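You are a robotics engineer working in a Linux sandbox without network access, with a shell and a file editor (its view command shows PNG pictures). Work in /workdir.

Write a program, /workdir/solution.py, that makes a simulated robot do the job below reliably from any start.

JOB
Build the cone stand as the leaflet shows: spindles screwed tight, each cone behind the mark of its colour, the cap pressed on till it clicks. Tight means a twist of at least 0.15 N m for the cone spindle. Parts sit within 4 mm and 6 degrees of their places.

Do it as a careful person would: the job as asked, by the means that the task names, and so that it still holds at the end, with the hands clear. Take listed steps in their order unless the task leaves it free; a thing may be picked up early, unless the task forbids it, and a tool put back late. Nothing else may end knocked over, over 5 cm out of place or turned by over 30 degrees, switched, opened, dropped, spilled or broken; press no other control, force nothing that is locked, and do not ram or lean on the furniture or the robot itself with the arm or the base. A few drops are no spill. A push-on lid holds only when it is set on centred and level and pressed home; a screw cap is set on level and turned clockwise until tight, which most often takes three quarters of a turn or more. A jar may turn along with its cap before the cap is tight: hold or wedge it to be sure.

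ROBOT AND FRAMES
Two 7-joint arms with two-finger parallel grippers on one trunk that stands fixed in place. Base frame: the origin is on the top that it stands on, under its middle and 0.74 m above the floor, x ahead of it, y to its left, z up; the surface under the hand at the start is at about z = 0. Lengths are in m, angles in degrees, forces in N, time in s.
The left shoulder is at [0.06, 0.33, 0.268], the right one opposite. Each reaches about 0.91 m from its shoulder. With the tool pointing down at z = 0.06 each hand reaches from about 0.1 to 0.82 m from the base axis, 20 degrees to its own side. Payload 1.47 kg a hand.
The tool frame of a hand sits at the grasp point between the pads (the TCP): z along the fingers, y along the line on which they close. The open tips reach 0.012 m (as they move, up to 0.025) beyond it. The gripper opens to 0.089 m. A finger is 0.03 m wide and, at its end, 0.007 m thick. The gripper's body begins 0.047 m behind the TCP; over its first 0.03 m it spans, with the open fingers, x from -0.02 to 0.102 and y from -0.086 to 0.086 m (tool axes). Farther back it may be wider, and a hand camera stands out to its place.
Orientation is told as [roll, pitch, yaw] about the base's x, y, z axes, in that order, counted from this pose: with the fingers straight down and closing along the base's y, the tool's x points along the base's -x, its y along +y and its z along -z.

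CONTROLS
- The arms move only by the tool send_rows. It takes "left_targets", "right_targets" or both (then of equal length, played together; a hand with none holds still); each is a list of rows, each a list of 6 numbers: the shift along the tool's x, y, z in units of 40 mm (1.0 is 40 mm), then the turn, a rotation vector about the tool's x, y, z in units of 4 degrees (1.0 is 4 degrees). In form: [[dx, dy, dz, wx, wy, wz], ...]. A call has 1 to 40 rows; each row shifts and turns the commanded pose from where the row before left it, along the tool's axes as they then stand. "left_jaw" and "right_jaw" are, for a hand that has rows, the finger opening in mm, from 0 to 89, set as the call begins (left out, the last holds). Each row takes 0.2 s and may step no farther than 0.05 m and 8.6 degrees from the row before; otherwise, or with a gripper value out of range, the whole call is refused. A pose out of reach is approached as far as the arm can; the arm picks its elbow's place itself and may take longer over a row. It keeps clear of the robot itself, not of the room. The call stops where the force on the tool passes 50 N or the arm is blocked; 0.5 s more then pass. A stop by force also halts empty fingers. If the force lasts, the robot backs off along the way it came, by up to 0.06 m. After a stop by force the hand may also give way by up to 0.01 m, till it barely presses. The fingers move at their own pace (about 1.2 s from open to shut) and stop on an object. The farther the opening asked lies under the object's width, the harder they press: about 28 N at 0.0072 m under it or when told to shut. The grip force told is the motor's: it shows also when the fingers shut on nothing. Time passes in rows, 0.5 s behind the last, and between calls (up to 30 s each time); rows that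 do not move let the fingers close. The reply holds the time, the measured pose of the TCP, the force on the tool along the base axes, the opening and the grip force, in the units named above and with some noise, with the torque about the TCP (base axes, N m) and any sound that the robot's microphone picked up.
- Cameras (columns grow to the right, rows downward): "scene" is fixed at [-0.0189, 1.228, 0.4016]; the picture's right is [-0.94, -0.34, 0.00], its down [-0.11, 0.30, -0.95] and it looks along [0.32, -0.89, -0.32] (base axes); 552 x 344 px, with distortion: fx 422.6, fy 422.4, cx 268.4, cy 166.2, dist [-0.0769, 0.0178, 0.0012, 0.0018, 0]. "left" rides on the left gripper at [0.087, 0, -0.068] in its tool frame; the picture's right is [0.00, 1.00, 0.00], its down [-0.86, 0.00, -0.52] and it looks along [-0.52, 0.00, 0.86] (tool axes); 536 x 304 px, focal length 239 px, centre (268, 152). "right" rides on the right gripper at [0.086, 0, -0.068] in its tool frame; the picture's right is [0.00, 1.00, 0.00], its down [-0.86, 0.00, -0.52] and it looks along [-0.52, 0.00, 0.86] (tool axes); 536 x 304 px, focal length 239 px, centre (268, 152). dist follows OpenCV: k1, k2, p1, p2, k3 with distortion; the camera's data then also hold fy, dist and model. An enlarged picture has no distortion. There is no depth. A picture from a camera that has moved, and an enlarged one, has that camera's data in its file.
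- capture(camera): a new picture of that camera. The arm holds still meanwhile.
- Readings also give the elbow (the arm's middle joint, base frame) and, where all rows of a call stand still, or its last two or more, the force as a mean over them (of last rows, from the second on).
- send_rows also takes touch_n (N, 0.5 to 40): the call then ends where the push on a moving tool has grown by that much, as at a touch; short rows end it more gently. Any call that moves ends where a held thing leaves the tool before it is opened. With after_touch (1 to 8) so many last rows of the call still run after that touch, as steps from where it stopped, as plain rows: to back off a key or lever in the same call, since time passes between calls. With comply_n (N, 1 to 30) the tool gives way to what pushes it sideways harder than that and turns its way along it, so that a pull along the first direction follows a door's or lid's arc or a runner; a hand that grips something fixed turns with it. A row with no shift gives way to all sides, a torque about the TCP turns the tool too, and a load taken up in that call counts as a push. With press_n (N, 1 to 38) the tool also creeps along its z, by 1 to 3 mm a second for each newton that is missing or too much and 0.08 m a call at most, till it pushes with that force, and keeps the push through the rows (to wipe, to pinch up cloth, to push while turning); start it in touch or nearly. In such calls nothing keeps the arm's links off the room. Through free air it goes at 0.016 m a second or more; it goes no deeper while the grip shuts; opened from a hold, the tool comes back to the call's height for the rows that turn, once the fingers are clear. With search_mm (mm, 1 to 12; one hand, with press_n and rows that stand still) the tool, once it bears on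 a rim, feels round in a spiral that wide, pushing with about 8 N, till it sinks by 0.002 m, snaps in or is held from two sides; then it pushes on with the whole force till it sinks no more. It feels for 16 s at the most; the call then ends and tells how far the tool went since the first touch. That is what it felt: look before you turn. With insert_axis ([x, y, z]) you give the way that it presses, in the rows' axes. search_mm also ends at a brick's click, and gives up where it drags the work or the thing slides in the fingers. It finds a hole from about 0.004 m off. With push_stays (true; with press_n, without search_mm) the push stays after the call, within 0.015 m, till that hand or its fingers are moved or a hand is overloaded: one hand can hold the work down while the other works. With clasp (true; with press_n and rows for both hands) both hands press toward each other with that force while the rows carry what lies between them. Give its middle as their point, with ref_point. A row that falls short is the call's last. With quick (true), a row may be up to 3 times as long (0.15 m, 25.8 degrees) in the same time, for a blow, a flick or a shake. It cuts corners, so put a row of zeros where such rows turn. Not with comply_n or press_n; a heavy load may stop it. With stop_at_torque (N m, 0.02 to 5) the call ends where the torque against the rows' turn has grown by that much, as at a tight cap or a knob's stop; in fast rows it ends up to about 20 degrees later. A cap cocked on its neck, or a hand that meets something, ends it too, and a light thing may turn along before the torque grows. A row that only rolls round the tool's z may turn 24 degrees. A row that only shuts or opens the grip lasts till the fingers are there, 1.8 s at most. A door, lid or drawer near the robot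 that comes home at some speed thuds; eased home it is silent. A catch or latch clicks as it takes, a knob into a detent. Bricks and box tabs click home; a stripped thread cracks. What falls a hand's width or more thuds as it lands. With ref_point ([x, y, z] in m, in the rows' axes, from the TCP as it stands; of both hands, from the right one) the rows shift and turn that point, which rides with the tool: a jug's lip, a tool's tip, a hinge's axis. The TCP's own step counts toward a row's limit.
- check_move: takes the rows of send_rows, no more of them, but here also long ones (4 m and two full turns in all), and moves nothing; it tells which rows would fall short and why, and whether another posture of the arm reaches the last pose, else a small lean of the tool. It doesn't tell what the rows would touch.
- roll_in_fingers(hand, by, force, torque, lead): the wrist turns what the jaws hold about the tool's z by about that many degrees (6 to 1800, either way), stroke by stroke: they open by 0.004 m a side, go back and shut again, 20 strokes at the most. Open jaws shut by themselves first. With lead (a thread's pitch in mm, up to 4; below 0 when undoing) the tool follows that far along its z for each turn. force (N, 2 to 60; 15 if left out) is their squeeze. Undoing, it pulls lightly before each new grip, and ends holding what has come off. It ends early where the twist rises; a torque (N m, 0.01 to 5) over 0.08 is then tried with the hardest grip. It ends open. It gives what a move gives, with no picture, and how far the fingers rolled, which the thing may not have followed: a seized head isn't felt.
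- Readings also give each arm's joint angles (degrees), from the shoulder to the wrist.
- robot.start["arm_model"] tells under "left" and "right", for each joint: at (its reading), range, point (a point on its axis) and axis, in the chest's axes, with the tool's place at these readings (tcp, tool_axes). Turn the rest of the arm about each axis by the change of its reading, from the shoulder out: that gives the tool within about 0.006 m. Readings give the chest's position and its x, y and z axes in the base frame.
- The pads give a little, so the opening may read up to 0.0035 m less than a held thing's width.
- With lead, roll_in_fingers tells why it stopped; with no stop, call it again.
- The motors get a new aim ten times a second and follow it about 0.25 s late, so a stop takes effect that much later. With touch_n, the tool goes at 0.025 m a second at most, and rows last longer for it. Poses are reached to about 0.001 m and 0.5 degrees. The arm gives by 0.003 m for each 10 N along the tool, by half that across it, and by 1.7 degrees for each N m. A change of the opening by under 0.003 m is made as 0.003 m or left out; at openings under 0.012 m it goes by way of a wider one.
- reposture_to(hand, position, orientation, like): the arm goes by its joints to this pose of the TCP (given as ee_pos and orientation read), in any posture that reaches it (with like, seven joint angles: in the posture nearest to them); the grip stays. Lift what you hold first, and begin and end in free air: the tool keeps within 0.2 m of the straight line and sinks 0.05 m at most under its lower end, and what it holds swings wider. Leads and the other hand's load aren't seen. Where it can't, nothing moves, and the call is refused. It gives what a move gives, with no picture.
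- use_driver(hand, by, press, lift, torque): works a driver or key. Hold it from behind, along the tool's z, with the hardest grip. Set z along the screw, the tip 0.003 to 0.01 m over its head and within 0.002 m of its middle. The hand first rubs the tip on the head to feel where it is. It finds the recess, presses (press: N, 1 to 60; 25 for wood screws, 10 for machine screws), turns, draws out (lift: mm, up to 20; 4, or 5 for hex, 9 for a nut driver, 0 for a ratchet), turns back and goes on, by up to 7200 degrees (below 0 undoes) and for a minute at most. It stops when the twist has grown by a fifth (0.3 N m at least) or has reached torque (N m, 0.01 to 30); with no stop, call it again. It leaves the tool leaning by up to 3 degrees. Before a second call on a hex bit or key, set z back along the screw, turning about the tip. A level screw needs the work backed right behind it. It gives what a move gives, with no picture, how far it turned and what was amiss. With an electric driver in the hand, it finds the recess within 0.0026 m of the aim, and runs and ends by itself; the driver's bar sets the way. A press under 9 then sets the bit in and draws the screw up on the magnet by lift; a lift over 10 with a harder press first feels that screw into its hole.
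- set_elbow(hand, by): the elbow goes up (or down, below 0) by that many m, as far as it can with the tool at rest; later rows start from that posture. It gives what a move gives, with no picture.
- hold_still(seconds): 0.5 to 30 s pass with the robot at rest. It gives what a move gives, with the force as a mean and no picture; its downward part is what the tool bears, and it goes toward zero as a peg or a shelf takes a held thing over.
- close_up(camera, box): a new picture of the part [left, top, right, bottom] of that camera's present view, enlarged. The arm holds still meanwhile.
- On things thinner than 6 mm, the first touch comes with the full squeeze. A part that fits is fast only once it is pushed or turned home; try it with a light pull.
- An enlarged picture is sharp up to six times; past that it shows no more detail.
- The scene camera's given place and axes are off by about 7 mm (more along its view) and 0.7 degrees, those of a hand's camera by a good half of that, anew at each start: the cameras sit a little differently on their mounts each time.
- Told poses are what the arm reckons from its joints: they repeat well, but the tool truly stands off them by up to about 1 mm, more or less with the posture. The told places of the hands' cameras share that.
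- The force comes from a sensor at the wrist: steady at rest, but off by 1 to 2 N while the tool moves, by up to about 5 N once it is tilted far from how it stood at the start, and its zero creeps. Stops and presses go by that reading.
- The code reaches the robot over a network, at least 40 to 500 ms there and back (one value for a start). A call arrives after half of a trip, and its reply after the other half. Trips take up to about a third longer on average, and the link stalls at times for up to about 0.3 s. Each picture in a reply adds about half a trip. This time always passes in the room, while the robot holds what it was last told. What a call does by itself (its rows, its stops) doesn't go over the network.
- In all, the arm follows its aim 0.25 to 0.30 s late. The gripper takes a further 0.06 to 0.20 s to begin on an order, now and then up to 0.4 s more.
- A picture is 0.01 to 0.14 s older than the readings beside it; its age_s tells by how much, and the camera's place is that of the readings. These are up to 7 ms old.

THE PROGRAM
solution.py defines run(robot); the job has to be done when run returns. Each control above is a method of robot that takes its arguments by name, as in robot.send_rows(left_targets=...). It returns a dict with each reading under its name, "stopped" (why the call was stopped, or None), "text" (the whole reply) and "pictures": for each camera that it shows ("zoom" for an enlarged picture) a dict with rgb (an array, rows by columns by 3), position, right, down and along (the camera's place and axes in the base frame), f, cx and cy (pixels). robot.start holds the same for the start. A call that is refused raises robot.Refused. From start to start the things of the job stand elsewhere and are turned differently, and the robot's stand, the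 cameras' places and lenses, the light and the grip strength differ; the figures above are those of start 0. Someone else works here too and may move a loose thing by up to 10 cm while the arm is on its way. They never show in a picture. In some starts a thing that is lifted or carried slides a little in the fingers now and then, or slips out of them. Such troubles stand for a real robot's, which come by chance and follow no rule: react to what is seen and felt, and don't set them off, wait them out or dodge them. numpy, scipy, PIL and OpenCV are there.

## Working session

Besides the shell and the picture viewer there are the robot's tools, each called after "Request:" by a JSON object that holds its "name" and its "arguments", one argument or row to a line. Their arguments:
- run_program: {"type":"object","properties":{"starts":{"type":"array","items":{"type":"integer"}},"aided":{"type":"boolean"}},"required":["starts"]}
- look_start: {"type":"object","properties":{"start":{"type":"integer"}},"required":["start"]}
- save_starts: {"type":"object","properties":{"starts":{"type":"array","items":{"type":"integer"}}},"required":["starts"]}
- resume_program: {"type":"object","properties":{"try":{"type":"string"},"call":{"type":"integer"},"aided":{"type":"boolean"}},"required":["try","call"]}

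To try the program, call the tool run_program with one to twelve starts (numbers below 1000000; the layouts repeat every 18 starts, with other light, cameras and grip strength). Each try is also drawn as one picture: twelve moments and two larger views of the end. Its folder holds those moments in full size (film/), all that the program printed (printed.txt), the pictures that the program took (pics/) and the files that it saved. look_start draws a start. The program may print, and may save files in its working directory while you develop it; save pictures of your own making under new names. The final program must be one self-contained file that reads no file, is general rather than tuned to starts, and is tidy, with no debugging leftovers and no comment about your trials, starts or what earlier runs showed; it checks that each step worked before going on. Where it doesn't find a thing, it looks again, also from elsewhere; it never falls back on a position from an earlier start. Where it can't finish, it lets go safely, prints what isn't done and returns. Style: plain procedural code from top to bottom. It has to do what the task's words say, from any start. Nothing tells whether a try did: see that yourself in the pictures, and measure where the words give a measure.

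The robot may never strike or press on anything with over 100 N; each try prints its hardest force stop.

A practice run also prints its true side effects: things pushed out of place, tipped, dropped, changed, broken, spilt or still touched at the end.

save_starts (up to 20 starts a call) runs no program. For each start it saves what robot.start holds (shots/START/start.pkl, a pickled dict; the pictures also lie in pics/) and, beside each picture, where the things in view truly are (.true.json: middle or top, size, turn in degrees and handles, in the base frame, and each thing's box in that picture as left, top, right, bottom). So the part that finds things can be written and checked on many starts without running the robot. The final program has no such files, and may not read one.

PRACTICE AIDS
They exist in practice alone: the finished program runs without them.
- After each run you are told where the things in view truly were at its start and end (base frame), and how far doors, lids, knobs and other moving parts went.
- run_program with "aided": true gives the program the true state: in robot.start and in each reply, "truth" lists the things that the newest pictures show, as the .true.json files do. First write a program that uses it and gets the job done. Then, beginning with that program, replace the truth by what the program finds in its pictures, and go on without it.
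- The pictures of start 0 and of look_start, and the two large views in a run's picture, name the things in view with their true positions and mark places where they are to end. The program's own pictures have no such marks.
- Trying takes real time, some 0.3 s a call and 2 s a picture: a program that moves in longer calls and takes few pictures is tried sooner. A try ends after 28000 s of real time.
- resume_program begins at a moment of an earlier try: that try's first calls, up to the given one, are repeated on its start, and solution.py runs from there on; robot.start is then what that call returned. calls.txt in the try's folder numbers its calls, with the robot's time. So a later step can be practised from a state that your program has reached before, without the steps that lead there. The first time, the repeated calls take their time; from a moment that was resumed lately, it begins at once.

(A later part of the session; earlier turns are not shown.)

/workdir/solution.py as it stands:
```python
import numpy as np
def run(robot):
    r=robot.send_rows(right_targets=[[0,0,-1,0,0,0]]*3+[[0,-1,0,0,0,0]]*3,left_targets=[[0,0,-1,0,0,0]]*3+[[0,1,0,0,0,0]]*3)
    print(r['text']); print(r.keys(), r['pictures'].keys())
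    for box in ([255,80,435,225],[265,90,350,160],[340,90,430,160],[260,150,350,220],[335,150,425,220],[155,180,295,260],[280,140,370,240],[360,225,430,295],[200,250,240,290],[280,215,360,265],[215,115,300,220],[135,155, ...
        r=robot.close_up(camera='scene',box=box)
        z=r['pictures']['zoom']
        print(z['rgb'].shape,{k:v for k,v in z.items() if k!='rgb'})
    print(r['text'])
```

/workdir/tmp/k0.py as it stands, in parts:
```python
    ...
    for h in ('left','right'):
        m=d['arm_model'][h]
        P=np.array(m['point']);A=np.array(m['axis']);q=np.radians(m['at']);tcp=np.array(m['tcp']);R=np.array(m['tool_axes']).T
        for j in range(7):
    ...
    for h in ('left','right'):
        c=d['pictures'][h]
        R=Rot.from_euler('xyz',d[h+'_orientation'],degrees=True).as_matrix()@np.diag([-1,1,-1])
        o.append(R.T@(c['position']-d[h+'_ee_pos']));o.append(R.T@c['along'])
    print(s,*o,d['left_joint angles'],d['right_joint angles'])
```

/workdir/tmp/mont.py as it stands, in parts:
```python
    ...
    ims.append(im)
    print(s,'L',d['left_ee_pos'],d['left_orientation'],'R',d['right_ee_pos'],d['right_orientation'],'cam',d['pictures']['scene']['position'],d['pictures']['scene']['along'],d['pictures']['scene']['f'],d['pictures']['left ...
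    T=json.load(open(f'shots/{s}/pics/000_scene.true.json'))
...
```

View /workdir/tmp/a.png

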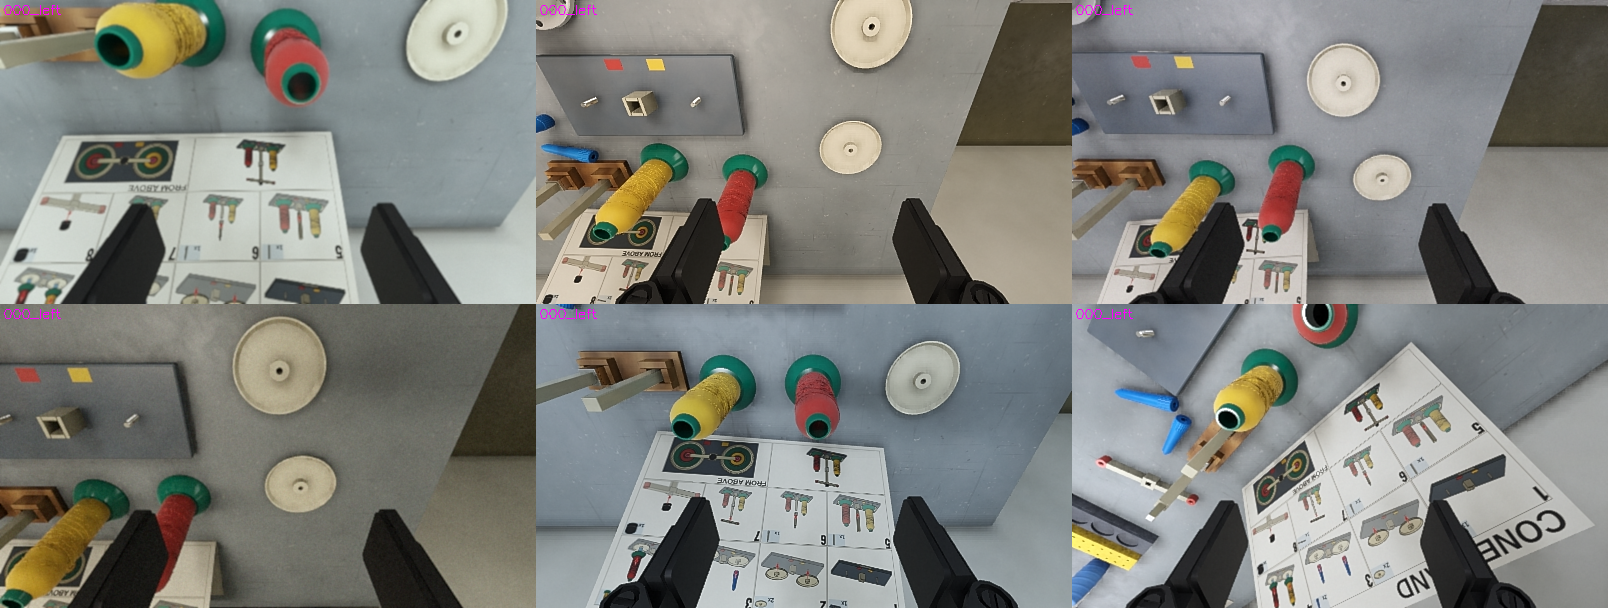

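```bash
cd /workdir; mkdir -p dev; cat > dev/lib0.py <<'E'
import numpy as np, cv2, pickle
from scipy.spatial.transform import Rotation as Rot
np.set_printoptions(precision=4,suppress=True,linewidth=200)
DOWN=np.diag([-1.,1,-1])
S={}
LOG=[]
def rot(axis,deg): return Rot.from_rotvec(np.radians(deg)*np.asarray(axis,float)).as_matrix()
def tool(yaw,tilt=0): return rot([0,0,1],yaw)@DOWN@rot([0,1,0],tilt)
def euler(R): return Rot.from_matrix(R@DOWN).as_euler('xyz',degrees=True)
def pose(h):
    r=S['last']
    return np.array(r[h+'_ee_pos'],float),Rot.from_euler('xyz',r[h+'_orientation'],degrees=True).as_matrix()@DOWN
def call(name,**k):
    r=getattr(S['robot'],name)(**k)
    if 'left_ee_pos' in r: S['last']=r
    return r
def init(robot):
    S['robot']=robot;S['last']=robot.start
    for h in ('left','right'):
        m=robot.start['arm_model'][h]
        P=np.array(m['point'])+[0,0,.268];A=np.array(m['axis']);q=np.radians(m['at']);t=np.array(m['tcp'])+[0,0,.268];R=np.array(m['tool_axes']).T
        for j in range(7):
            r=Rot.from_rotvec(-q[j]*A[j]/np.linalg.norm(A[j])).as_matrix()
            P[j+1:]=(P[j+1:]-P[j])@r.T+P[j];A[j+1:]=A[j+1:]@r.T;t=r@(t-P[j])+P[j];R=r@R
        S[h]=dict(P=P,A=np.round(A),t=t,R=np.round(R),lim=np.array(m['range']))
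def rz(a):
    c,s=np.cos(a),np.sin(a);o=np.zeros_like(c)
    return np.stack([c,-s,o,s,c,o,o,o,o+1],-1).reshape(c.shape+(3,3))
def ry(a):
    c,s=np.cos(a),np.sin(a);o=np.zeros_like(c)
    return np.stack([c,o,s,o,o+1,o,-s,o,c],-1).reshape(c.shape+(3,3))
def ik(h,p,R,step=4):
    m=S[h];P=m['P'];sg=np.array([m['A'][j].sum() for j in range(7)])
    q7=np.radians(np.arange(-172,173,step))
    R6=R@m['R'].T@rz(-q7)
    W=p-R@m['R'].T@(m['t']-P[6])-R6@(P[6]-P[5])-P[0]
    a=P[3]-P[0];b=P[5]-P[3];la,lb=np.linalg.norm(a),np.linalg.norm(b)
    d=np.linalg.norm(W,axis=1)
    c=(d*d-la*la-lb*lb)/(2*la*lb)
    ok=np.abs(c)<1
    q7,R6,W,d,c=q7[ok],R6[ok],W[ok],d[ok],c[ok]
    q4=np.arccos(c)+np.arctan2(a[0],a[2])-np.arctan2(b[0],b[2])
    w0=a+ry(q4)@b;w0/=d[:,None];f0=ry(q4)[:,:,2]
    y=np.array([0,1.,0]);n0=np.cross(y,w0)
    al,be=(f0*w0).sum(1),(f0*n0).sum(1)
    w=W/d[:,None];a6=R6[:,:,1]
    k=(a6*w).sum(1);u=a6-k[:,None]*w;lu=np.linalg.norm(u,axis=1);u/=lu[:,None];v=np.cross(w,u)
    cs=-al*k/(be*lu)
    out=[]
    for s1 in (1,-1):
        n=cs[:,None]*u+s1*np.sqrt(np.clip(1-cs*cs,0,1))[:,None]*v
        R3=np.stack([w,n,np.cross(w,n)],2)@np.stack([w0,n0,np.cross(w0,n0)],1)
        M=(R3@ry(q4)).transpose(0,2,1)@R6
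        q5=np.arctan2(-M[:,0,1],M[:,1,1]);q6=np.arctan2(-M[:,2,0],M[:,2,2])
        q6=np.where(q6<-np.radians(140),q6+2*np.pi,q6)
        for s2 in (1,-1):
            q2=s2*np.arccos(np.clip(R3[:,2,2],-1,1))
            q1=np.arctan2(s2*R3[:,1,2],s2*R3[:,0,2]);q3=np.arctan2(s2*R3[:,2,1],-s2*R3[:,2,0])
            out.append((np.degrees(np.stack([q1,q2,q3,q4,q5,q6,q7],1))*sg)[np.abs(cs)<1])
    Q=np.vstack(out)
    return Q[((Q>m['lim'][:,0]+1)&(Q<m['lim'][:,1]-1)).all(1)]
def fk(h,q):
    m=S[h];R=np.eye(3);pts=[m['P'][0]];p=m['P'][0].copy()
    nx=list(m['P'][1:])+[m['t']]
    for j in range(7):
        R=R@rot(m['A'][j],q[j]);p=p+R@(nx[j]-m['P'][j]);pts.append(p)
    return np.array(pts),R@m['R']
def rows_to(p0,R0,p,R,step=.04,turn=8):
    rv=Rot.from_matrix(R0.T@R).as_rotvec()
    n=int(max(1,np.ceil(np.linalg.norm(p-p0)/step),np.ceil(np.degrees(np.linalg.norm(rv))/turn)))
    return [[float(x) for x in np.r_[(R0@Rot.from_rotvec(rv*i/n).as_matrix()).T@(p-p0)/n/.04,np.degrees(rv)/n/4]] for i in range(n)]
def move(h,p,R=None,jaw=None,step=.04,turn=8,still=0,**k):
    p0,R0=pose(h);p=np.asarray(p,float);R=R0 if R is None else R
    rows=rows_to(p0,R0,p,R,step,turn)+[[0.]*6]*still
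    if jaw is not None:k[h+'_jaw']=jaw
    for i in range(0,len(rows),40):
        r=call('send_rows',**{h+'_targets':rows[i:i+40]},**k)
        if r['stopped']:break
    p1,R1=pose(h)
    print('move',h,p,'err',(p1-p)*1e3,np.degrees(Rot.from_matrix(R1@R.T).as_rotvec()).round(1),'q',r[h+'_joint angles'],'F',r[h+'_contact_force'],'gap',r[h+'_finger_gap'],'t',r['time_s'],r['stopped'] or '')
    extra(r)
    return r
def extra(r):
    for l in r['text'].split('\n'):
        if not l.startswith(('time_s','left_','right_','chest','left joints','right joints','truth')): print('    |',l)
def check(h,p,R):
    p0,R0=pose(h)
    r=S['robot'].check_move(**{h+'_targets':rows_to(p0,R0,np.asarray(p,float),R,.08,20)})
    print('check',p,euler(R).round(),{k:v for k,v in r.items() if k not in('text','pictures','truth')} if 0 else r['text'])
def repost(h,p,R,like=None):
    k={} if like is None else dict(like=[float(x) for x in like])
    try:r=call('reposture_to',hand=h,position=[float(x) for x in p],orientation=[float(x) for x in euler(R)],**k)
    except S['robot'].Refused as e:
        print('refused',p,like,e);return None
    print('repost',h,np.array(p),'like',None if like is None else np.round(like),'q',r[h+'_joint angles'],'err',(pose(h)[0]-p)*1e3,'t',r['time_s'],r['stopped'] or '');extra(r)
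    return r
def project(c,X):
    D=np.asarray(X,float)-c['position'];z=D@c['along']
    return np.stack([c['cx']+c['f']*(D@c['right'])/z,c['cy']+c['f']*(D@c['down'])/z],-1)
def snap(cam,tag='',box=None):
    r=call('capture',camera=cam) if box is None else call('close_up',camera=cam,box=[float(b) for b in box])
    c=dict(r['pictures'][cam if box is None else 'zoom'])
    c.update(tag=tag,cam=cam,box=box,reading={k:v for k,v in S['last'].items() if k not in('pictures','text','arm_model')},truth=r.get('truth'))
    LOG.append(c)
    return c
def save(): pickle.dump(LOG,open('log.pkl','wb'))
E
cat > tmp/k1.py <<'E'
exec(open('dev/lib0.py').read())
class R_: pass
r=R_(); r.start=pickle.load(open('shots/0/start.pkl','rb')); init(r)
for h in ('left','right'):
    p,R=pose(h);Q=ik(h,p,R,1);q=r.start[h+'_joint angles'];print(q,Q[np.abs(Q-q).sum(1).argmin()])
    print(max(np.abs(fk(h,q)[0][-1]-p).max()+np.abs(fk(h,q)[1]-R).max() for q in Q))
for z in (.03,.11,.2):
    print('z',z)
    for yaw in (180,):
        Q=ik('left',np.array([.225,.325,z]),tool(yaw),12)
        for q in Q:
            pts=fk('left',q)[0]
            if pts[3][2]>.3 and abs(q[0])<120: print(q.round(),'elbow',pts[3].round(3),'wrist',pts[5].round(3))
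E
python3 tmp/k1.py
```

```text
[-65.3, -19.7, 39.3, 123.3, 12.9, 72.6, 148.5] [-66.6693 -20.0197  40.489  123.222   13.4612  72.7242 148.    ]
7.190146314029669e-05
[41.8, 18.1, 4.7, 87.0, -1.5, 74.9, -133.3] [  40.4757   18.1287    6.3019   87.088    -2.0285   74.8948 -133.    ]
0.00018435820353981155
z 0.03
[ 114.    7. -119.  161. -164.  -23.  160.] elbow [0.097 0.301 0.562] wrist [0.296 0.351 0.277]
[ 105.   11. -113.  162. -155.  -24.  148.] elbow [0.098 0.284 0.56 ] wrist [0.289 0.365 0.277]
[  99.   15. -111.  163. -146.  -26.  136.] elbow [0.099 0.264 0.556] wrist [0.28  0.378 0.277]
[  95.   21. -110.  165. -137.  -29.  124.] elbow [0.102 0.238 0.548] wrist [0.267 0.388 0.277]
[  91.   29. -108.  167. -127.  -34.  112.] elbow [0.109 0.204 0.533] wrist [0.253 0.395 0.277]
[  86.   41. -105.  170. -115.  -44.  100.] elbow [0.123 0.153 0.499] wrist [0.238 0.4   0.277]
[  80.   70.  -98.  173. -100.  -71.   88.] elbow [0.157 0.071 0.377] wrist [0.222 0.401 0.277]
[-80.  48. 103. 171. 111. -51. -92.] elbow [0.145 0.529 0.473] wrist [0.228 0.249 0.277]
[ -85.   32.  107.  168.  123.  -37. -104.] elbow [0.122 0.469 0.524] wrist [0.243 0.251 0.277]
[ -90.   23.  109.  166.  133.  -31. -116.] elbow [0.11  0.431 0.544] wrist [0.258 0.257 0.277]
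[ -94.   17.  111.  164.  143.  -27. -128.] elbow [0.104 0.403 0.553] wrist [0.272 0.265 0.277]
[ -99.   12.  112.  162.  152.  -25. -140.] elbow [0.101 0.381 0.558] wrist [0.283 0.276 0.277]
[-106.    8.  116.  161.  161.  -24. -152.] elbow [0.1   0.363 0.561] wrist [0.292 0.289 0.277]
[ -44.   -4.   43.  160. -173.  -23.  172.] elbow [0.098 0.317 0.563] wrist [0.3   0.336 0.277]
[ -66.   -7.   61.  161. -164.  -23.  160.] elbow [0.097 0.301 0.562] wrist [0.296 0.351 0.277]
[ -75.  -11.   67.  162. -155.  -24.  148.] elbow [0.098 0.284 0.56 ] wrist [0.289 0.365 0.277]
[ -81.  -15.   69.  163. -146.  -26.  136.] elbow [0.099 0.264 0.556] wrist [0.28  0.378 0.277]
[ -85.  -21.   70.  165. -137.  -29.  124.] elbow [0.102 0.238 0.548] wrist [0.267 0.388 0.277]
[ -89.  -29.   72.  167. -127.  -34.  112.] elbow [0.109 0.204 0.533] wrist [0.253 0.396 0.277]
[ -94.  -41.   75.  170. -115.  -44.  100.] elbow [0.123 0.153 0.499] wrist [0.238 0.4   0.277]
[-100.  -70.   82.  173. -100.  -71.   88.] elbow [0.157 0.071 0.377] wrist [0.222 0.401 0.277]
[100. -48. -77. 171. 111. -51. -92.] elbow [0.145 0.529 0.473] wrist [0.228 0.249 0.277]
[  95.  -32.  -73.  168.  123.  -37. -104.] elbow [0.122 0.469 0.524] wrist [0.243 0.251 0.277]
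[  90.  -23.  -71.  166.  133.  -31. -116.] elbow [0.11  0.431 0.544] wrist [0.258 0.257 0.277]
[  86.  -17.  -69.  164.  143.  -27. -128.] elbow [0.104 0.403 0.553] wrist [0.272 0.265 0.277]
[  81.  -12.  -68.  162.  152.  -25. -140.] elbow [0.101 0.381 0.558] wrist [0.283 0.276 0.277]
[  74.   -8.  -64.  161.  161.  -24. -152.] elbow [0.1   0.363 0.561] wrist [0.292 0.289 0.277]
[  59.   -5.  -52.  161.  170.  -23. -164.] elbow [0.099 0.347 0.563] wrist [0.298 0.304 0.277]
z 0.11
[ 117.   33. -134.  160. -149.  -49.  136.] elbow [0.035 0.198 0.534] wrist [0.28  0.378 0.357]
[ 106.   41. -128.  162. -140.  -54.  124.] elbow [0.052 0.157 0.51 ] wrist [0.267 0.388 0.357]
[  97.   52. -124.  164. -132.  -62.  112.] elbow [0.078 0.114 0.472] wrist [0.253 0.395 0.357]
[  88.   66. -120.  166. -125.  -74.  100.] elbow [0.116 0.075 0.411] wrist [0.238 0.4   0.357]
[  78.   85. -118.  169. -118.  -90.   88.] elbow [0.166 0.056 0.319] wrist [0.222 0.401 0.357]
[-81.  73. 119. 167. 122. -79. -92.] elbow [0.15  0.591 0.38 ] wrist [0.228 0.249 0.357]
[ -90.   57.  123.  165.  129.  -66. -104.] elbow [0.105 0.559 0.452] wrist [0.243 0.251 0.357]
[ -99.   45.  127.  163.  137.  -57. -116.] elbow [0.072 0.519 0.498] wrist [0.258 0.257 0.357]
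[-109.   36.  132.  161.  145.  -50. -128.] elbow [0.05  0.478 0.526] wrist [0.272 0.265 0.357]
[ -16.  -19.   14.  157. -173.  -42.  172.] elbow [0.016 0.305 0.561] wrist [0.3   0.336 0.357]
[ -35.  -22.   28.  158. -165.  -43.  160.] elbow [0.019 0.271 0.557] wrist [0.296 0.351 0.357]
[ -50.  -27.   38.  159. -157.  -45.  148.] elbow [0.025 0.236 0.548] wrist [0.289 0.365 0.357]
[ -63.  -33.   46.  160. -149.  -49.  136.] elbow [0.035 0.198 0.534] wrist [0.28  0.378 0.357]
[ -74.  -41.   52.  162. -140.  -54.  124.] elbow [0.052 0.157 0.51 ] wrist [0.267 0.388 0.357]
[ -83.  -52.   56.  164. -132.  -62.  112.] elbow [0.078 0.114 0.472] wrist [0.253 0.395 0.357]
[ -92.  -66.   60.  166. -125.  -74.  100.] elbow [0.116 0.075 0.411] wrist [0.238 0.4   0.357]
[-102.  -85.   62.  169. -118.  -90.   88.] elbow [0.166 0.056 0.319] wrist [0.222 0.401 0.357]
[ 99. -73. -61. 167. 122. -79. -92.] elbow [0.15  0.591 0.38 ] wrist [0.228 0.249 0.357]
[  90.  -57.  -57.  165.  129.  -66. -104.] elbow [0.105 0.559 0.452] wrist [0.243 0.251 0.357]
[  81.  -45.  -53.  163.  137.  -57. -116.] elbow [0.072 0.519 0.498] wrist [0.258 0.257 0.357]
[  71.  -36.  -48.  161.  145.  -50. -128.] elbow [0.05  0.478 0.526] wrist [0.272 0.265 0.357]
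[  59.  -29.  -42.  159.  154.  -46. -140.] elbow [0.035 0.44  0.544] wrist [0.283 0.276 0.357]
[  45.  -24.  -32.  158.  162.  -44. -152.] elbow [0.025 0.404 0.554] wrist [0.292 0.289 0.357]
[  27.  -20.  -19.  157.  170.  -42. -164.] elbow [0.019 0.37  0.56 ] wrist [0.298 0.304 0.357]
[ 41. -87. -48. 179. -48.  88.  40.] elbow [-0.134  0.55   0.316] wrist [0.167 0.374 0.357]
[-32. -83.  44. 180.  44.  83. -32.] elbow [-0.162  0.146  0.343] wrist [0.16  0.285 0.357]
z 0.2
[ 118.   43. -143.  151. -154.  -68.  136.] elbow [0.008 0.164 0.51 ] wrist [0.28  0.378 0.447]
[ 106.   51. -139.  153. -147.  -73.  124.] elbow [0.039 0.124 0.482] wrist [0.267 0.388 0.447]
[  94.   61. -136.  154. -142.  -80.  112.] elbow [0.079 0.091 0.444] wrist [0.253 0.395 0.447]
[  83.   71. -135.  156. -138.  -89.  100.] elbow [0.127 0.07  0.397] wrist [0.238 0.4   0.447]
[-76.  75. 135. 157. 137. -92. -92.] elbow [0.163 0.587 0.377] wrist [0.228 0.249 0.447]
[ -87.   65.  135.  155.  140.  -83. -104.] elbow [0.111 0.576 0.427] wrist [0.243 0.251 0.447]
[ -98.   55.  137.  153.  145.  -76. -116.] elbow [0.066 0.55  0.469] wrist [0.258 0.257 0.447]
[-110.   46.  141.  152.  151.  -70. -128.] elbow [0.03  0.514 0.5  ] wrist [0.272 0.265 0.447]
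[ -32.  -32.   22.  149. -167.  -62.  160.] elbow [-0.027  0.252  0.542] wrist [0.296 0.351 0.447]
[ -48.  -37.   31.  150. -160.  -64.  148.] elbow [-0.013  0.207  0.529] wrist [0.289 0.365 0.447]
[ -62.  -43.   37.  151. -154.  -68.  136.] elbow [0.008 0.164 0.51 ] wrist [0.28  0.378 0.447]
[ -74.  -51.   41.  153. -147.  -73.  124.] elbow [0.039 0.124 0.482] wrist [0.267 0.388 0.447]
[ -86.  -61.   44.  154. -142.  -80.  112.] elbow [0.079 0.091 0.444] wrist [0.253 0.395 0.447]
[ -97.  -71.   45.  156. -138.  -89.  100.] elbow [0.127 0.07  0.397] wrist [0.238 0.4   0.447]
[104. -75. -45. 157. 137. -92. -92.] elbow [0.163 0.587 0.377] wrist [0.228 0.249 0.447]
[  93.  -65.  -45.  155.  140.  -83. -104.] elbow [0.111 0.576 0.427] wrist [0.243 0.251 0.447]
[  82.  -55.  -43.  153.  145.  -76. -116.] elbow [0.066 0.55  0.469] wrist [0.258 0.257 0.447]
[  70.  -46.  -39.  152.  151.  -70. -128.] elbow [0.03  0.514 0.5  ] wrist [0.272 0.265 0.447]
[  57.  -39.  -33.  150.  158.  -66. -140.] elbow [0.002 0.473 0.523] wrist [0.283 0.276 0.447]
[  42.  -34.  -25.  149.  164.  -63. -152.] elbow [-0.017  0.43   0.538] wrist [0.292 0.289 0.447]
[  25.  -30.  -15.  149.  171.  -61. -164.] elbow [-0.029  0.386  0.547] wrist [0.298 0.304 0.447]
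[ 47. -84. -31. 166. -31.  96.  40.] elbow [-0.115  0.558  0.346] wrist [0.167 0.374 0.447]
[ 33. -77. -23. 167. -22.  89.  28.] elbow [-0.159  0.496  0.381] wrist [0.158 0.361 0.447]
[ 19. -73. -13. 168. -12.  85.  16.] elbow [-0.187  0.426  0.403] wrist [0.152 0.346 0.447]
[  4. -71.  -2. 168.  -2.  83.   4.] elbow [-0.2    0.352  0.412] wrist [0.149 0.33  0.447]
[-10. -72.   9. 168.   8.  84.  -8.] elbow [-0.197  0.277  0.408] wrist [0.15  0.314 0.447]
[-24. -75.  19. 167.  19.  87. -20.] elbow [-0.18   0.204  0.391] wrist [0.154 0.299 0.447]
[-38. -81.  28. 166.  28.  93. -32.] elbow [-0.146  0.136  0.361] wrist [0.16  0.285 0.447]
[-53. -89.  34. 165.  35. 101. -44.] elbow [-0.093  0.08   0.317] wrist [0.17  0.272 0.447]
```

```bash
cd /workdir; cat > dev/e1.py <<'E'
def run(robot):
    init(robot)
    h='left'
    move(h,[.40,.42,.36])
    for yaw in (60,120,180):
        move(h,[.40,.42,.36],tool(yaw))
    snap(h,'over')
    for z in (.36,.25,.11,.03):
        check(h,[.225,.325,z],tool(180))
    check(h,[.225,.475,.03],tool(180))
    check(h,[.225,.40,.16],tool(180))
    check(h,[.225,.40,.32],tool(180))
    move(h,[.30,.40,.36]);snap(h,'over')
    move(h,[.225,.40,.36]);snap(h,'over')
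    move(h,[.225,.325,.36])
    for z in (.3,.25,.2,.15,.11):
        move(h,[.225,.325,z])
    snap('scene')
    move(h,[.30,.40,.36])
    Q=ik(h,np.array([.225,.325,.25]),tool(180))
    q=Q[np.abs(Q-[-60,-40,40,150,-150,-70,140]).sum(1).argmin()]
    repost(h,[.225,.325,.25],tool(180),q)
    snap('scene');snap(h,'near')
    for z in (.2,.15,.11,.07):
        move(h,[.225,.325,z]);snap(h,'near')
    snap('scene')
    check(h,[.225,.325,.03],tool(180))
    check(h,[.225,.325,.11],tool(90))
    check(h,[.225,.325,.11],tool(270))
    move(h,[.225,.325,.25]);move(h,[.225,.40,.25]);snap(h,'near');move(h,[.225,.475,.25]);snap(h,'near')
    move(h,[.21,.69,.25]);move(h,[.21,.69,.10]);snap(h,'dish');move(h,[.21,.69,.3]);move(h,[.38,.70,.3])
    snap('scene')
    save()
E
cat dev/lib0.py dev/e1.py > solution.py
```

```text
(no output)
```

Request:
{"name": "run_program", "arguments": {
  "starts": [0]
}}

```text
start 0: the program ran to its end; ended at 36 s after 50 calls; force stops 0; side effects: none; picture: runs/004_start0/film.png
truly, at the start (base frame, m): cone dish middle [0.206, 0.694, 0.007], turned -67.0 degrees; thread cone middle [0.378, 0.373, 0.084], turned 3.0 degrees; cone dish middle [0.384, 0.706, 0.007], turned 2.0 degrees; thread cone middle [0.402, 0.495, 0.084], turned 12.0 degrees; lower pole middle [0.385, 0.275, 0.087], turned -90.0 degrees; upper pole middle [0.385, 0.185, 0.094], turned -90.0 degrees; thread guide bar middle [0.231, 0.037, 0.008], turned -13.0 degrees; cone spindle middle [0.326, 0.293, 0.048], turned 1.0 degrees; cone spindle middle [0.274, 0.195, 0.048], turned -2.0 degrees; pole cap middle [0.16, 0.202, 0.009], turned 53.0 degrees; leaflet middle [0.62, 0.361, 0.133], turned -89.0 degrees; cone stand base middle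 [0.225, 0.4, 0.026], turned -90.0 degrees; base foam middle [0.29, -0.145, 0.012], turned 0.0 degrees; latex layer middle [0.29, -0.233, 0.012], turned 0.0 degrees
truly, at the end (base frame, m): cone dish middle [0.206, 0.694, 0.007], turned -67.0 degrees; thread cone middle [0.378, 0.373, 0.084], turned 3.0 degrees; cone dish middle [0.384, 0.706, 0.007], turned 2.0 degrees; thread cone middle [0.402, 0.495, 0.084], turned 12.0 degrees; lower pole middle [0.385, 0.275, 0.087], turned -90.0 degrees; upper pole middle [0.385, 0.185, 0.094], turned -90.0 degrees; thread guide bar middle [0.231, 0.037, 0.008], turned -13.0 degrees; cone spindle middle [0.326, 0.293, 0.048], turned 1.0 degrees; cone spindle middle [0.274, 0.195, 0.048], turned -2.0 degrees; pole cap middle [0.16, 0.202, 0.009], turned 53.0 degrees; leaflet middle [0.62, 0.361, 0.133], turned -89.0 degrees; base foam middle [0.29, -0.145, 0.012], turned 0.0 degrees; latex layer middle [0.29, -0.233, 0.012], turned 0.0 degrees; cone stand base middle [0.225, 0.4, 0.026], turned -90.0 degrees
1, 0.0, -0.1] gap 0.0888 t 22.7 
    | left hand out of reach, approached as far as the arm can: row 1 (row 1: the arm would meet the robot's body; short by 0.034 m and 0.0 degrees)
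move left [0.225 0.325 0.07 ] err [ 37.5  37.9 208.9] [0. 0. 0.] q [-117.8, -103.2, 29.9, 141.9, 42.8, 134.5, 175.3] F [0.0, 0.1, 0.0] gap 0.0888 t 23.8 
    | left hand out of reach, approached as far as the arm can: row 1 (row 1: the arm would meet the robot's body; short by 0.036 m and 0.0 degrees)
check [0.225, 0.325, 0.03] [  0.   0. 180.] left hand would fall short: row 1, 2, 3, 4, 5 (row 1: the arm would meet the robot's body; short by 0.051 m and 18.0 degrees; another posture of the arm reaches the last pose)
check [0.225, 0.325, 0.11] [ 0.  0. 90.] left hand would fall short: row 1, 2, 3 (row 1: the arm would meet the robot's body; short by 0.059 m and 0.0 degrees; another posture of the arm reaches the last pose)
check [0.225, 0.325, 0.11] [  0.   0. -90.] left hand would fall short: row 3, 4, 5, 6, 7, 8, 9 (row 3: the arm would meet the robot's body; short by 0.018 m and 18.0 degrees; another posture of the arm reaches the last pose)
move left [0.225 0.325 0.25 ] err [37.5 37.9 28.9] [0. 0. 0.] q [-117.8, -103.2, 29.9, 141.9, 42.8, 134.5, 175.3] F [-0.1, 0.2, 0.1] gap 0.0888 t 25.8 
    | left hand out of reach, approached as far as the arm can: row 1 (row 1: the arm would meet the robot's body; short by 0.03 m and 0.0 degrees)
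move left [0.225 0.4   0.25 ] err [ 37.5 -37.1  28.9] [0. 0. 0.] q [-117.8, -103.2, 29.9, 141.9, 42.8, 134.5, 175.3] F [0.0, 0.0, 0.2] gap 0.0888 t 26.7 
    | left hand out of reach, approached as far as the arm can: row 1 (row 1: the arm would meet the robot's body; short by 0.03 m and 0.0 degrees)
move left [0.225 0.475 0.25 ] err [-1.  -0.9 -1.2] [-0.2  0.   0. ] q [-128.1, -93.4, 39.4, 148.1, 45.4, 117.6, 161.7] F [0.1, 0.2, 0.2] gap 0.0888 t 28.4 
move left [0.21 0.69 0.25] err [0.9 1.1 1.4] [0. 0. 0.] q [-162.4, -67.6, 61.7, 123.8, 55.3, 99.0, 152.8] F [0.4, 0.2, 0.4] gap 0.0888 t 30.6 
move left [0.21 0.69 0.1 ] err [-0.2 -0.2  0.2] [ 0.1 -0.  -0. ] q [-160.7, -74.8, 80.6, 136.9, 72.8, 85.4, 149.5] F [0.0, 0.0, 0.2] gap 0.0888 t 32.1 
move left [0.21 0.69 0.3 ] err [ 0.3 -0.1  0.5] [ 0.2 -0.   0. ] q [-163.7, -64.5, 57.2, 117.5, 51.3, 103.6, 153.9] F [0.1, 0.3, 0.1] gap 0.0888 t 34.1 
move left [0.38 0.7  0.3 ] err [-0.4  0.2 -0.7] [-0.1  0.2  0.1] q [-165.5, -67.6, 65.6, 97.1, 63.0, 109.4, 175.4] F [-0.1, 0.4, 0.1] gap 0.0888 t 35.8
```

```bash
cd /workdir; d=$(ls -d runs/* | tail -1); echo $d; cat $d/printed.txt; ls $d
```

```text
runs/004_start0
move left [0.4  0.42 0.36] err [-0.6  0.  -0.3] [ 0.1 -0.2  0.1] q [-61.0, -31.2, 33.5, 118.4, 16.6, 88.2, 148.1] F [-0.1, -0.1, 0.1] gap 0.0888 t 1.3 
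move left [0.4  0.42 0.36] err [ 1.3  0.4 -0.1] [-0.1  0.3 -0. ] q [-112.7, -65.6, 47.7, 113.0, 47.1, 113.9, 175.3] F [-0.3, -0.1, 0.0] gap 0.0888 t 3.5 
move left [0.4  0.42 0.36] err [ 0.3  0.3 -0.6] [  0.    0.  -32.4] q [-154.6, -96.3, 23.4, 107.3, 67.2, 154.6, 175.3] F [-0.2, -0.2, 0.0] gap 0.0888 t 5.2 
    | left hand out of reach, approached as far as the arm can: row 5 (row 5: the arm would meet the robot's body; short by 0.0 m and 8.0 degrees)
move left [0.4  0.42 0.36] err [ 0.4  0.3 -0.5] [ -0.1  -0.1 -92.4] q [-154.6, -96.2, 23.5, 107.2, 67.2, 154.6, 175.3] F [-0.3, -0.4, 0.1] gap 0.0888 t 6.2 
    | left hand out of reach, approached as far as the arm can: row 1 (row 1: the arm would meet the robot's body; short by 0.0 m and 8.0 degrees)
check [0.225, 0.325, 0.36] [  0.   0. 180.] left hand would fall short: row 1, 2, 3, 4, 5 (row 1: the arm would meet the robot's body; short by 0.039 m and 18.0 degrees; another posture of the arm reaches the last pose)
check [0.225, 0.325, 0.25] [  0.   0. 180.] left hand would fall short: row 1, 2, 3, 4, 5 (row 1: the arm would meet the robot's body; short by 0.045 m and 18.0 degrees; another posture of the arm reaches the last pose)
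check [0.225, 0.325, 0.11] [  0.   0. 180.] left hand would fall short: row 1, 2, 3, 4, 5 (row 1: the arm would meet the robot's body; short by 0.063 m and 18.0 degrees; another posture of the arm reaches the last pose)
check [0.225, 0.325, 0.03] [  0.   0. 180.] left hand would fall short: row 1, 2, 3, 4, 5 (row 1: the arm would meet the robot's body; short by 0.075 m and 18.0 degrees; another posture of the arm reaches the last pose)
check [0.225, 0.475, 0.03] [  0.   0. 180.] left hand would fall short: row 1, 2, 3, 4, 5 (row 1: the arm would meet the robot's body; short by 0.073 m and 18.0 degrees; another posture of the arm reaches the last pose)
check [0.225, 0.4, 0.16] [  0.   0. 180.] left hand would fall short: row 1, 2, 3, 4, 5 (row 1: the arm would meet the robot's body; short by 0.052 m and 18.0 degrees; another posture of the arm reaches the last pose)
check [0.225, 0.4, 0.32] [  0.   0. 180.] left hand would fall short: row 1, 2, 3, 4, 5 (row 1: the arm would meet the robot's body; short by 0.035 m and 18.0 degrees; another posture of the arm reaches the last pose)
move left [0.3  0.4  0.36] err [-0.3 -0.7  0.7] [-0.  -0.4 -0.1] q [-147.4, -95.9, 21.3, 120.2, 44.3, 148.7, 157.5] F [0.2, -0.1, 0.0] gap 0.0888 t 8.9 
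move left [0.225 0.4   0.36 ] err [-0.2  0.   0.2] [0.  0.1 0.1] q [-142.9, -92.9, 19.6, 128.7, 31.8, 140.3, 149.0] F [-0.2, -0.2, 0.0] gap 0.0888 t 10.3 
move left [0.225 0.325 0.36 ] err [ 0.7 -0.6 -0.1] [0.3 0.3 0. ] q [-137.0, -98.1, 12.8, 127.3, 25.1, 148.5, 150.5] F [0.2, -0.1, 0.1] gap 0.0888 t 11.6 
move left [0.225 0.325 0.3  ] err [ 0.5  0.3 28.3] [-0.3  0.   0. ] q [-140.4, -104.6, 12.6, 132.6, 24.9, 150.1, 145.8] F [0.0, 0.0, 0.1] gap 0.0888 t 12.7 
    | left hand out of reach, approached as far as the arm can: row 2 (row 2: the arm would meet the robot's body; short by 0.029 m and 0.0 degrees)
move left [0.225 0.325 0.25 ] err [ 0.5  0.3 78.5] [0. 0. 0.] q [-140.4, -104.6, 12.6, 132.6, 24.9, 150.1, 145.8] F [-0.1, 0.0, 0.3] gap 0.0888 t 13.6 
    | left hand out of reach, approached as far as the arm can: row 1 (row 1: the arm would meet the robot's body; short by 0.039 m and 0.0 degrees)
move left [0.225 0.325 0.2  ] err [  0.5   0.3 128.5] [0. 0. 0.] q [-140.4, -104.6, 12.6, 132.6, 24.9, 150.1, 145.8] F [0.0, 0.1, 0.2] gap 0.0888 t 14.6 
    | left hand out of reach, approached as far as the arm can: row 1 (row 1: the arm would meet the robot's body; short by 0.032 m and 0.0 degrees)
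move left [0.225 0.325 0.15 ] err [  0.5   0.3 178.5] [0. 0. 0.] q [-140.4, -104.6, 12.6, 132.6, 24.9, 150.1, 145.8] F [0.0, 0.1, 0.3] gap 0.0888 t 15.4 
    | left hand out of reach, approached as far as the arm can: row 1 (row 1: the arm would meet the robot's body; short by 0.036 m and 0.0 degrees)
move left [0.225 0.325 0.11 ] err [  0.5   0.3 218.5] [0. 0. 0.] q [-140.4, -104.6, 12.6, 132.6, 24.9, 150.1, 145.8] F [0.0, 0.1, 0.3] gap 0.0888 t 16.4 
    | left hand out of reach, approached as far as the arm can: row 1 (row 1: the arm would meet the robot's body; short by 0.036 m and 0.0 degrees)
move left [0.3  0.4  0.36] err [-0.4 -0.3 -0.5] [-0.1  0.2 -0. ] q [-147.6, -96.1, 21.5, 120.1, 44.0, 148.8, 157.1] F [-0.3, 0.2, 0.4] gap 0.0888 t 17.9 
refused [0.225, 0.325, 0.25] [ -58.7937  -43.2763   32.0624  143.9817 -157.9409  -75.6854  140.    ] it found no way there; nothing moved
move left [0.225 0.325 0.2  ] err [37.1 37.7 80. ] [ 0.1 -0.3  0. ] q [-117.8, -103.0, 29.7, 141.8, 42.7, 134.5, 175.3] F [-0.4, -0.4, 0.0] gap 0.0888 t 20.4 
    | left hand out of reach, approached as far as the arm can: row 3 (row 3: the arm would meet the robot's body; short by 0.019 m and 0.0 degrees)
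move left [0.225 0.325 0.15 ] err [ 37.4  37.9 130.1] [ 0.   0.1 -0.1] q [-117.9, -103.0, 29.8, 141.7, 42.7, 134.5, 175.2] F [-0.1, -0.1, 0.1] gap 0.0888 t 21.5 
    | left hand out of reach, approached as far as the arm can: row 1 (row 1: the arm would meet the robot's body; short by 0.035 m and 0.0 degrees)
move left [0.225 0.325 0.11 ] err [ 37.5  37.9 168.9] [-0.   0.   0.1] q [-117.8, -103.2, 29.9, 141.9, 42.8, 134.5, 175.3] F [-0.1, 0.0, -0.1] gap 0.0888 t 22.7 
    | left hand out of reach, approached as far as the arm can: row 1 (row 1: the arm would meet the robot's body; short by 0.034 m and 0.0 degrees)
move left [0.225 0.325 0.07 ] err [ 37.5  37.9 208.9] [0. 0. 0.] q [-117.8, -103.2, 29.9, 141.9, 42.8, 134.5, 175.3] F [0.0, 0.1, 0.0] gap 0.0888 t 23.8 
    | left hand out of reach, approached as far as the arm can: row 1 (row 1: the arm would meet the robot's body; short by 0.036 m and 0.0 degrees)
check [0.225, 0.325, 0.03] [  0.   0. 180.] left hand would fall short: row 1, 2, 3, 4, 5 (row 1: the arm would meet the robot's body; short by 0.051 m and 18.0 degrees; another posture of the arm reaches the last pose)
check [0.225, 0.325, 0.11] [ 0.  0. 90.] left hand would fall short: row 1, 2, 3 (row 1: the arm would meet the robot's body; short by 0.059 m and 0.0 degrees; another posture of the arm reaches the last pose)
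check [0.225, 0.325, 0.11] [  0.   0. -90.] left hand would fall short: row 3, 4, 5, 6, 7, 8, 9 (row 3: the arm would meet the robot's body; short by 0.018 m and 18.0 degrees; another posture of the arm reaches the last pose)
move left [0.225 0.325 0.25 ] err [37.5 37.9 28.9] [0. 0. 0.] q [-117.8, -103.2, 29.9, 141.9, 42.8, 134.5, 175.3] F [-0.1, 0.2, 0.1] gap 0.0888 t 25.8 
    | left hand out of reach, approached as far as the arm can: row 1 (row 1: the arm would meet the robot's body; short by 0.03 m and 0.0 degrees)
move left [0.225 0.4   0.25 ] err [ 37.5 -37.1  28.9] [0. 0. 0.] q [-117.8, -103.2, 29.9, 141.9, 42.8, 134.5, 175.3] F [0.0, 0.0, 0.2] gap 0.0888 t 26.7 
    | left hand out of reach, approached as far as the arm can: row 1 (row 1: the arm would meet the robot's body; short by 0.03 m and 0.0 degrees)
move left [0.225 0.475 0.25 ] err [-1.  -0.9 -1.2] [-0.2  0.   0. ] q [-128.1, -93.4, 39.4, 148.1, 45.4, 117.6, 161.7] F [0.1, 0.2, 0.2] gap 0.0888 t 28.4 
move left [0.21 0.69 0.25] err [0.9 1.1 1.4] [0. 0. 0.] q [-162.4, -67.6, 61.7, 123.8, 55.3, 99.0, 152.8] F [0.4, 0.2, 0.4] gap 0.0888 t 30.6 
move left [0.21 0.69 0.1 ] err [-0.2 -0.2  0.2] [ 0.1 -0.  -0. ] q [-160.7, -74.8, 80.6, 136.9, 72.8, 85.4, 149.5] F [0.0, 0.0, 0.2] gap 0.0888 t 32.1 
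move left [0.21 0.69 0.3 ] err [ 0.3 -0.1  0.5] [ 0.2 -0.   0. ] q [-163.7, -64.5, 57.2, 117.5, 51.3, 103.6, 153.9] F [0.1, 0.3, 0.1] gap 0.0888 t 34.1 
move left [0.38 0.7  0.3 ] err [-0.4  0.2 -0.7] [-0.1  0.2  0.1] q [-165.5, -67.6, 65.6, 97.1, 63.0, 109.4, 175.4] F [-0.1, 0.4, 0.1] gap 0.0888 t 35.8 
calls.txt
film
film.png
log.pkl
pics
printed.txt
solution.py
```

```bash
cd /workdir; cat > dev/e1.py <<'E'
def run(robot):
    init(robot)
    h='left'
    move(h,[.40,.42,.36])
    for yaw in (-60,-120,-180):
        move(h,[.40,.42,.36],tool(yaw))
    snap(h,'over')
    for z in (.36,.25,.11,.03):
        check(h,[.225,.325,z],tool(180))
    check(h,[.225,.475,.03],tool(180))
    check(h,[.225,.40,.16],tool(180))
    check(h,[.225,.40,.32],tool(180))
    move(h,[.30,.40,.36]);snap(h,'over')
    move(h,[.225,.40,.36]);snap(h,'over')
    move(h,[.225,.325,.36])
    for z in (.3,.25,.2,.15,.11):
        move(h,[.225,.325,z])
    snap('scene')
    move(h,[.30,.40,.36])
    Q=ik(h,np.array([.225,.325,.25]),tool(180))
    q=Q[np.abs(Q-[-60,-40,40,150,-150,-70,140]).sum(1).argmin()]
    if repost(h,[.225,.325,.25],tool(180),q):
        snap('scene');snap(h,'near')
        for z in (.2,.15,.11,.07):
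            move(h,[.225,.325,z])
        snap('scene')
        check(h,[.225,.325,.03],tool(180))
        check(h,[.225,.325,.11],tool(90))
        check(h,[.225,.325,.11],tool(270))
        move(h,[.225,.325,.25]);move(h,[.225,.40,.25]);move(h,[.225,.475,.25])
        move(h,[.21,.69,.25]);move(h,[.21,.69,.10]);move(h,[.21,.69,.3]);move(h,[.38,.70,.3])
        snap('scene')
    save()
E
cat dev/lib0.py dev/e1.py > solution.py
```

```text
(no output)
```

Request:
{"name": "run_program", "arguments": {
  "starts": [0],
  "aided": true
}}

```text
start 0: the program ran to its end; ended at 44 s after 43 calls; force stops 0; side effects: none; picture: runs/005_start0/film.png
truly, at the start (base frame, m): cone dish middle [0.206, 0.694, 0.007], turned -67.0 degrees; thread cone middle [0.378, 0.373, 0.084], turned 3.0 degrees; cone dish middle [0.384, 0.706, 0.007], turned 2.0 degrees; thread cone middle [0.402, 0.495, 0.084], turned 12.0 degrees; lower pole middle [0.385, 0.275, 0.087], turned -90.0 degrees; upper pole middle [0.385, 0.185, 0.094], turned -90.0 degrees; thread guide bar middle [0.231, 0.037, 0.008], turned -13.0 degrees; cone spindle middle [0.326, 0.293, 0.048], turned 1.0 degrees; cone spindle middle [0.274, 0.195, 0.048], turned -2.0 degrees; pole cap middle [0.16, 0.202, 0.009], turned 53.0 degrees; leaflet middle [0.62, 0.361, 0.133], turned -89.0 degrees; cone stand base middle [0.225, 0.4, 0.026], turned -90.0 degrees; base foam middle [0.29, -0.145, 0.012], turned 0.0 degrees; latex layer middle [0.29, -0.233, 0.012], turned 0.0 degrees
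truly, at the end (base frame, m): cone dish middle [0.206, 0.694, 0.007], turned -67.0 degrees; thread cone middle [0.378, 0.373, 0.084], turned 3.0 degrees; cone dish middle [0.384, 0.706, 0.007], turned 2.0 degrees; thread cone middle [0.402, 0.495, 0.084], turned 12.0 degrees; lower pole middle [0.385, 0.275, 0.087], turned -90.0 degrees; upper pole middle [0.385, 0.185, 0.094], turned -90.0 degrees; thread guide bar middle [0.231, 0.037, 0.008], turned -13.0 degrees; cone spindle middle [0.326, 0.293, 0.048], turned 1.0 degrees; cone spindle middle [0.274, 0.195, 0.048], turned -2.0 degrees; pole cap middle [0.16, 0.202, 0.009], turned 53.0 degrees; cone stand base middle [0.225, 0.4, 0.026], turned -90.0 degrees; leaflet middle [0.62, 0.361, 0.133], turned -89.0 degrees; base foam middle [0.29, -0.145, 0.012], turned 0.0 degrees; latex layer middle [0.29, -0.233, 0.012], turned 0.0 degrees
 0.325 0.15 ] err [-0.8 -0.1  0. ] [0. 0. 0.] q [-51.2, -33.6, 35.4, 155.9, -156.7, -54.8, 145.4] F [0.0, 0.2, 0.2] gap 0.0888 t 30.0 
move left [0.225 0.325 0.11 ] err [ 0.1  0.  -0.3] [0. 0. 0.] q [-56.1, -29.1, 41.9, 159.4, -153.1, -46.3, 142.4] F [0.0, -0.2, -0.1] gap 0.0888 t 31.2 
move left [0.225 0.325 0.07 ] err [ 0.  -0.1  0.4] [0. 0. 0.] q [-60.1, -21.0, 48.4, 161.5, -152.5, -35.9, 143.4] F [0.0, 0.0, 0.1] gap 0.0888 t 32.3 
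check [0.225, 0.325, 0.03] [  0.   0. 180.] every row is in reach
check [0.225, 0.325, 0.11] [ 0.  0. 90.] every row is in reach
check [0.225, 0.325, 0.11] [  0.   0. -90.] left hand would fall short: row 3, 4, 5 (row 3: the arm would meet the robot's body; short by 0.006 m and 14.0 degrees; another posture of the arm reaches the last pose)
move left [0.225 0.325 0.25 ] err [ 0.5 -0.1  0.4] [-0.  -0.2  0. ] q [-51.1, -40.3, 28.8, 143.5, -160.9, -73.8, 145.9] F [0.4, 0.0, 0.4] gap 0.0888 t 35.1 
move left [0.225 0.4   0.25 ] err [ 0.4  0.6 -0.6] [-0.2  0.1  0.1] q [-56.6, -31.1, 20.5, 140.3, -168.5, -69.7, 137.0] F [-0.2, 0.0, -0.3] gap 0.0888 t 36.2 
move left [0.225 0.475 0.25 ] err [-0.1 -1.5  0.3] [0.2 0.2 0. ] q [-61.3, -20.9, 14.8, 133.3, -174.2, -67.0, 130.2] F [-0.1, 0.2, 0.0] gap 0.0888 t 38.1 
move left [0.21 0.69 0.25] err [  4.4 -43.3   1.1] [ 0.2 -0.   0. ] q [-175.8, -31.0, 87.1, 108.8, -147.9, -75.4, 81.8] F [-0.1, 0.1, 0.1] gap 0.0888 t 40.2 
    | left hand out of reach, approached as far as the arm can: row 5 (row 5: joint 1 at its end (1 is at the shoulder); short by 0.007 m and 0.0 degrees)
move left [0.21 0.69 0.1 ] err [  4.2 -41.1 148.8] [ 0.6 -0.4  0.1] q [-175.7, -30.8, 86.9, 109.3, -147.5, -74.4, 81.5] F [-0.1, -0.1, 0.4] gap 0.0888 t 41.9 
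    | left hand out of reach, approached as far as the arm can: row 1 (row 1: joint 1 at its end (1 is at the shoulder); short by 0.036 m and 0.0 degrees)
move left [0.21 0.69 0.3 ] err [  4.1 -41.1 -51.2] [0. 0. 0.] q [-175.7, -30.8, 86.9, 109.3, -147.5, -74.4, 81.5] F [0.1, -0.2, 0.3] gap 0.0888 t 42.8 
    | left hand out of reach, approached as far as the arm can: row 1 (row 1: joint 1 at its end (1 is at the shoulder); short by 0.033 m and 0.0 degrees)
move left [0.38 0.7  0.3 ] err [-155.   -49.1  -47.4] [0.5 0.2 0. ] q [-175.5, -31.9, 87.4, 107.7, -146.7, -75.3, 82.6] F [0.1, -0.3, 0.1] gap 0.0888 t 43.7 
    | left hand out of reach, approached as far as the arm can: row 1 (row 1: joint 1 at its end (1 is at the shoulder); short by 0.025 m and 0.0 degrees)
```

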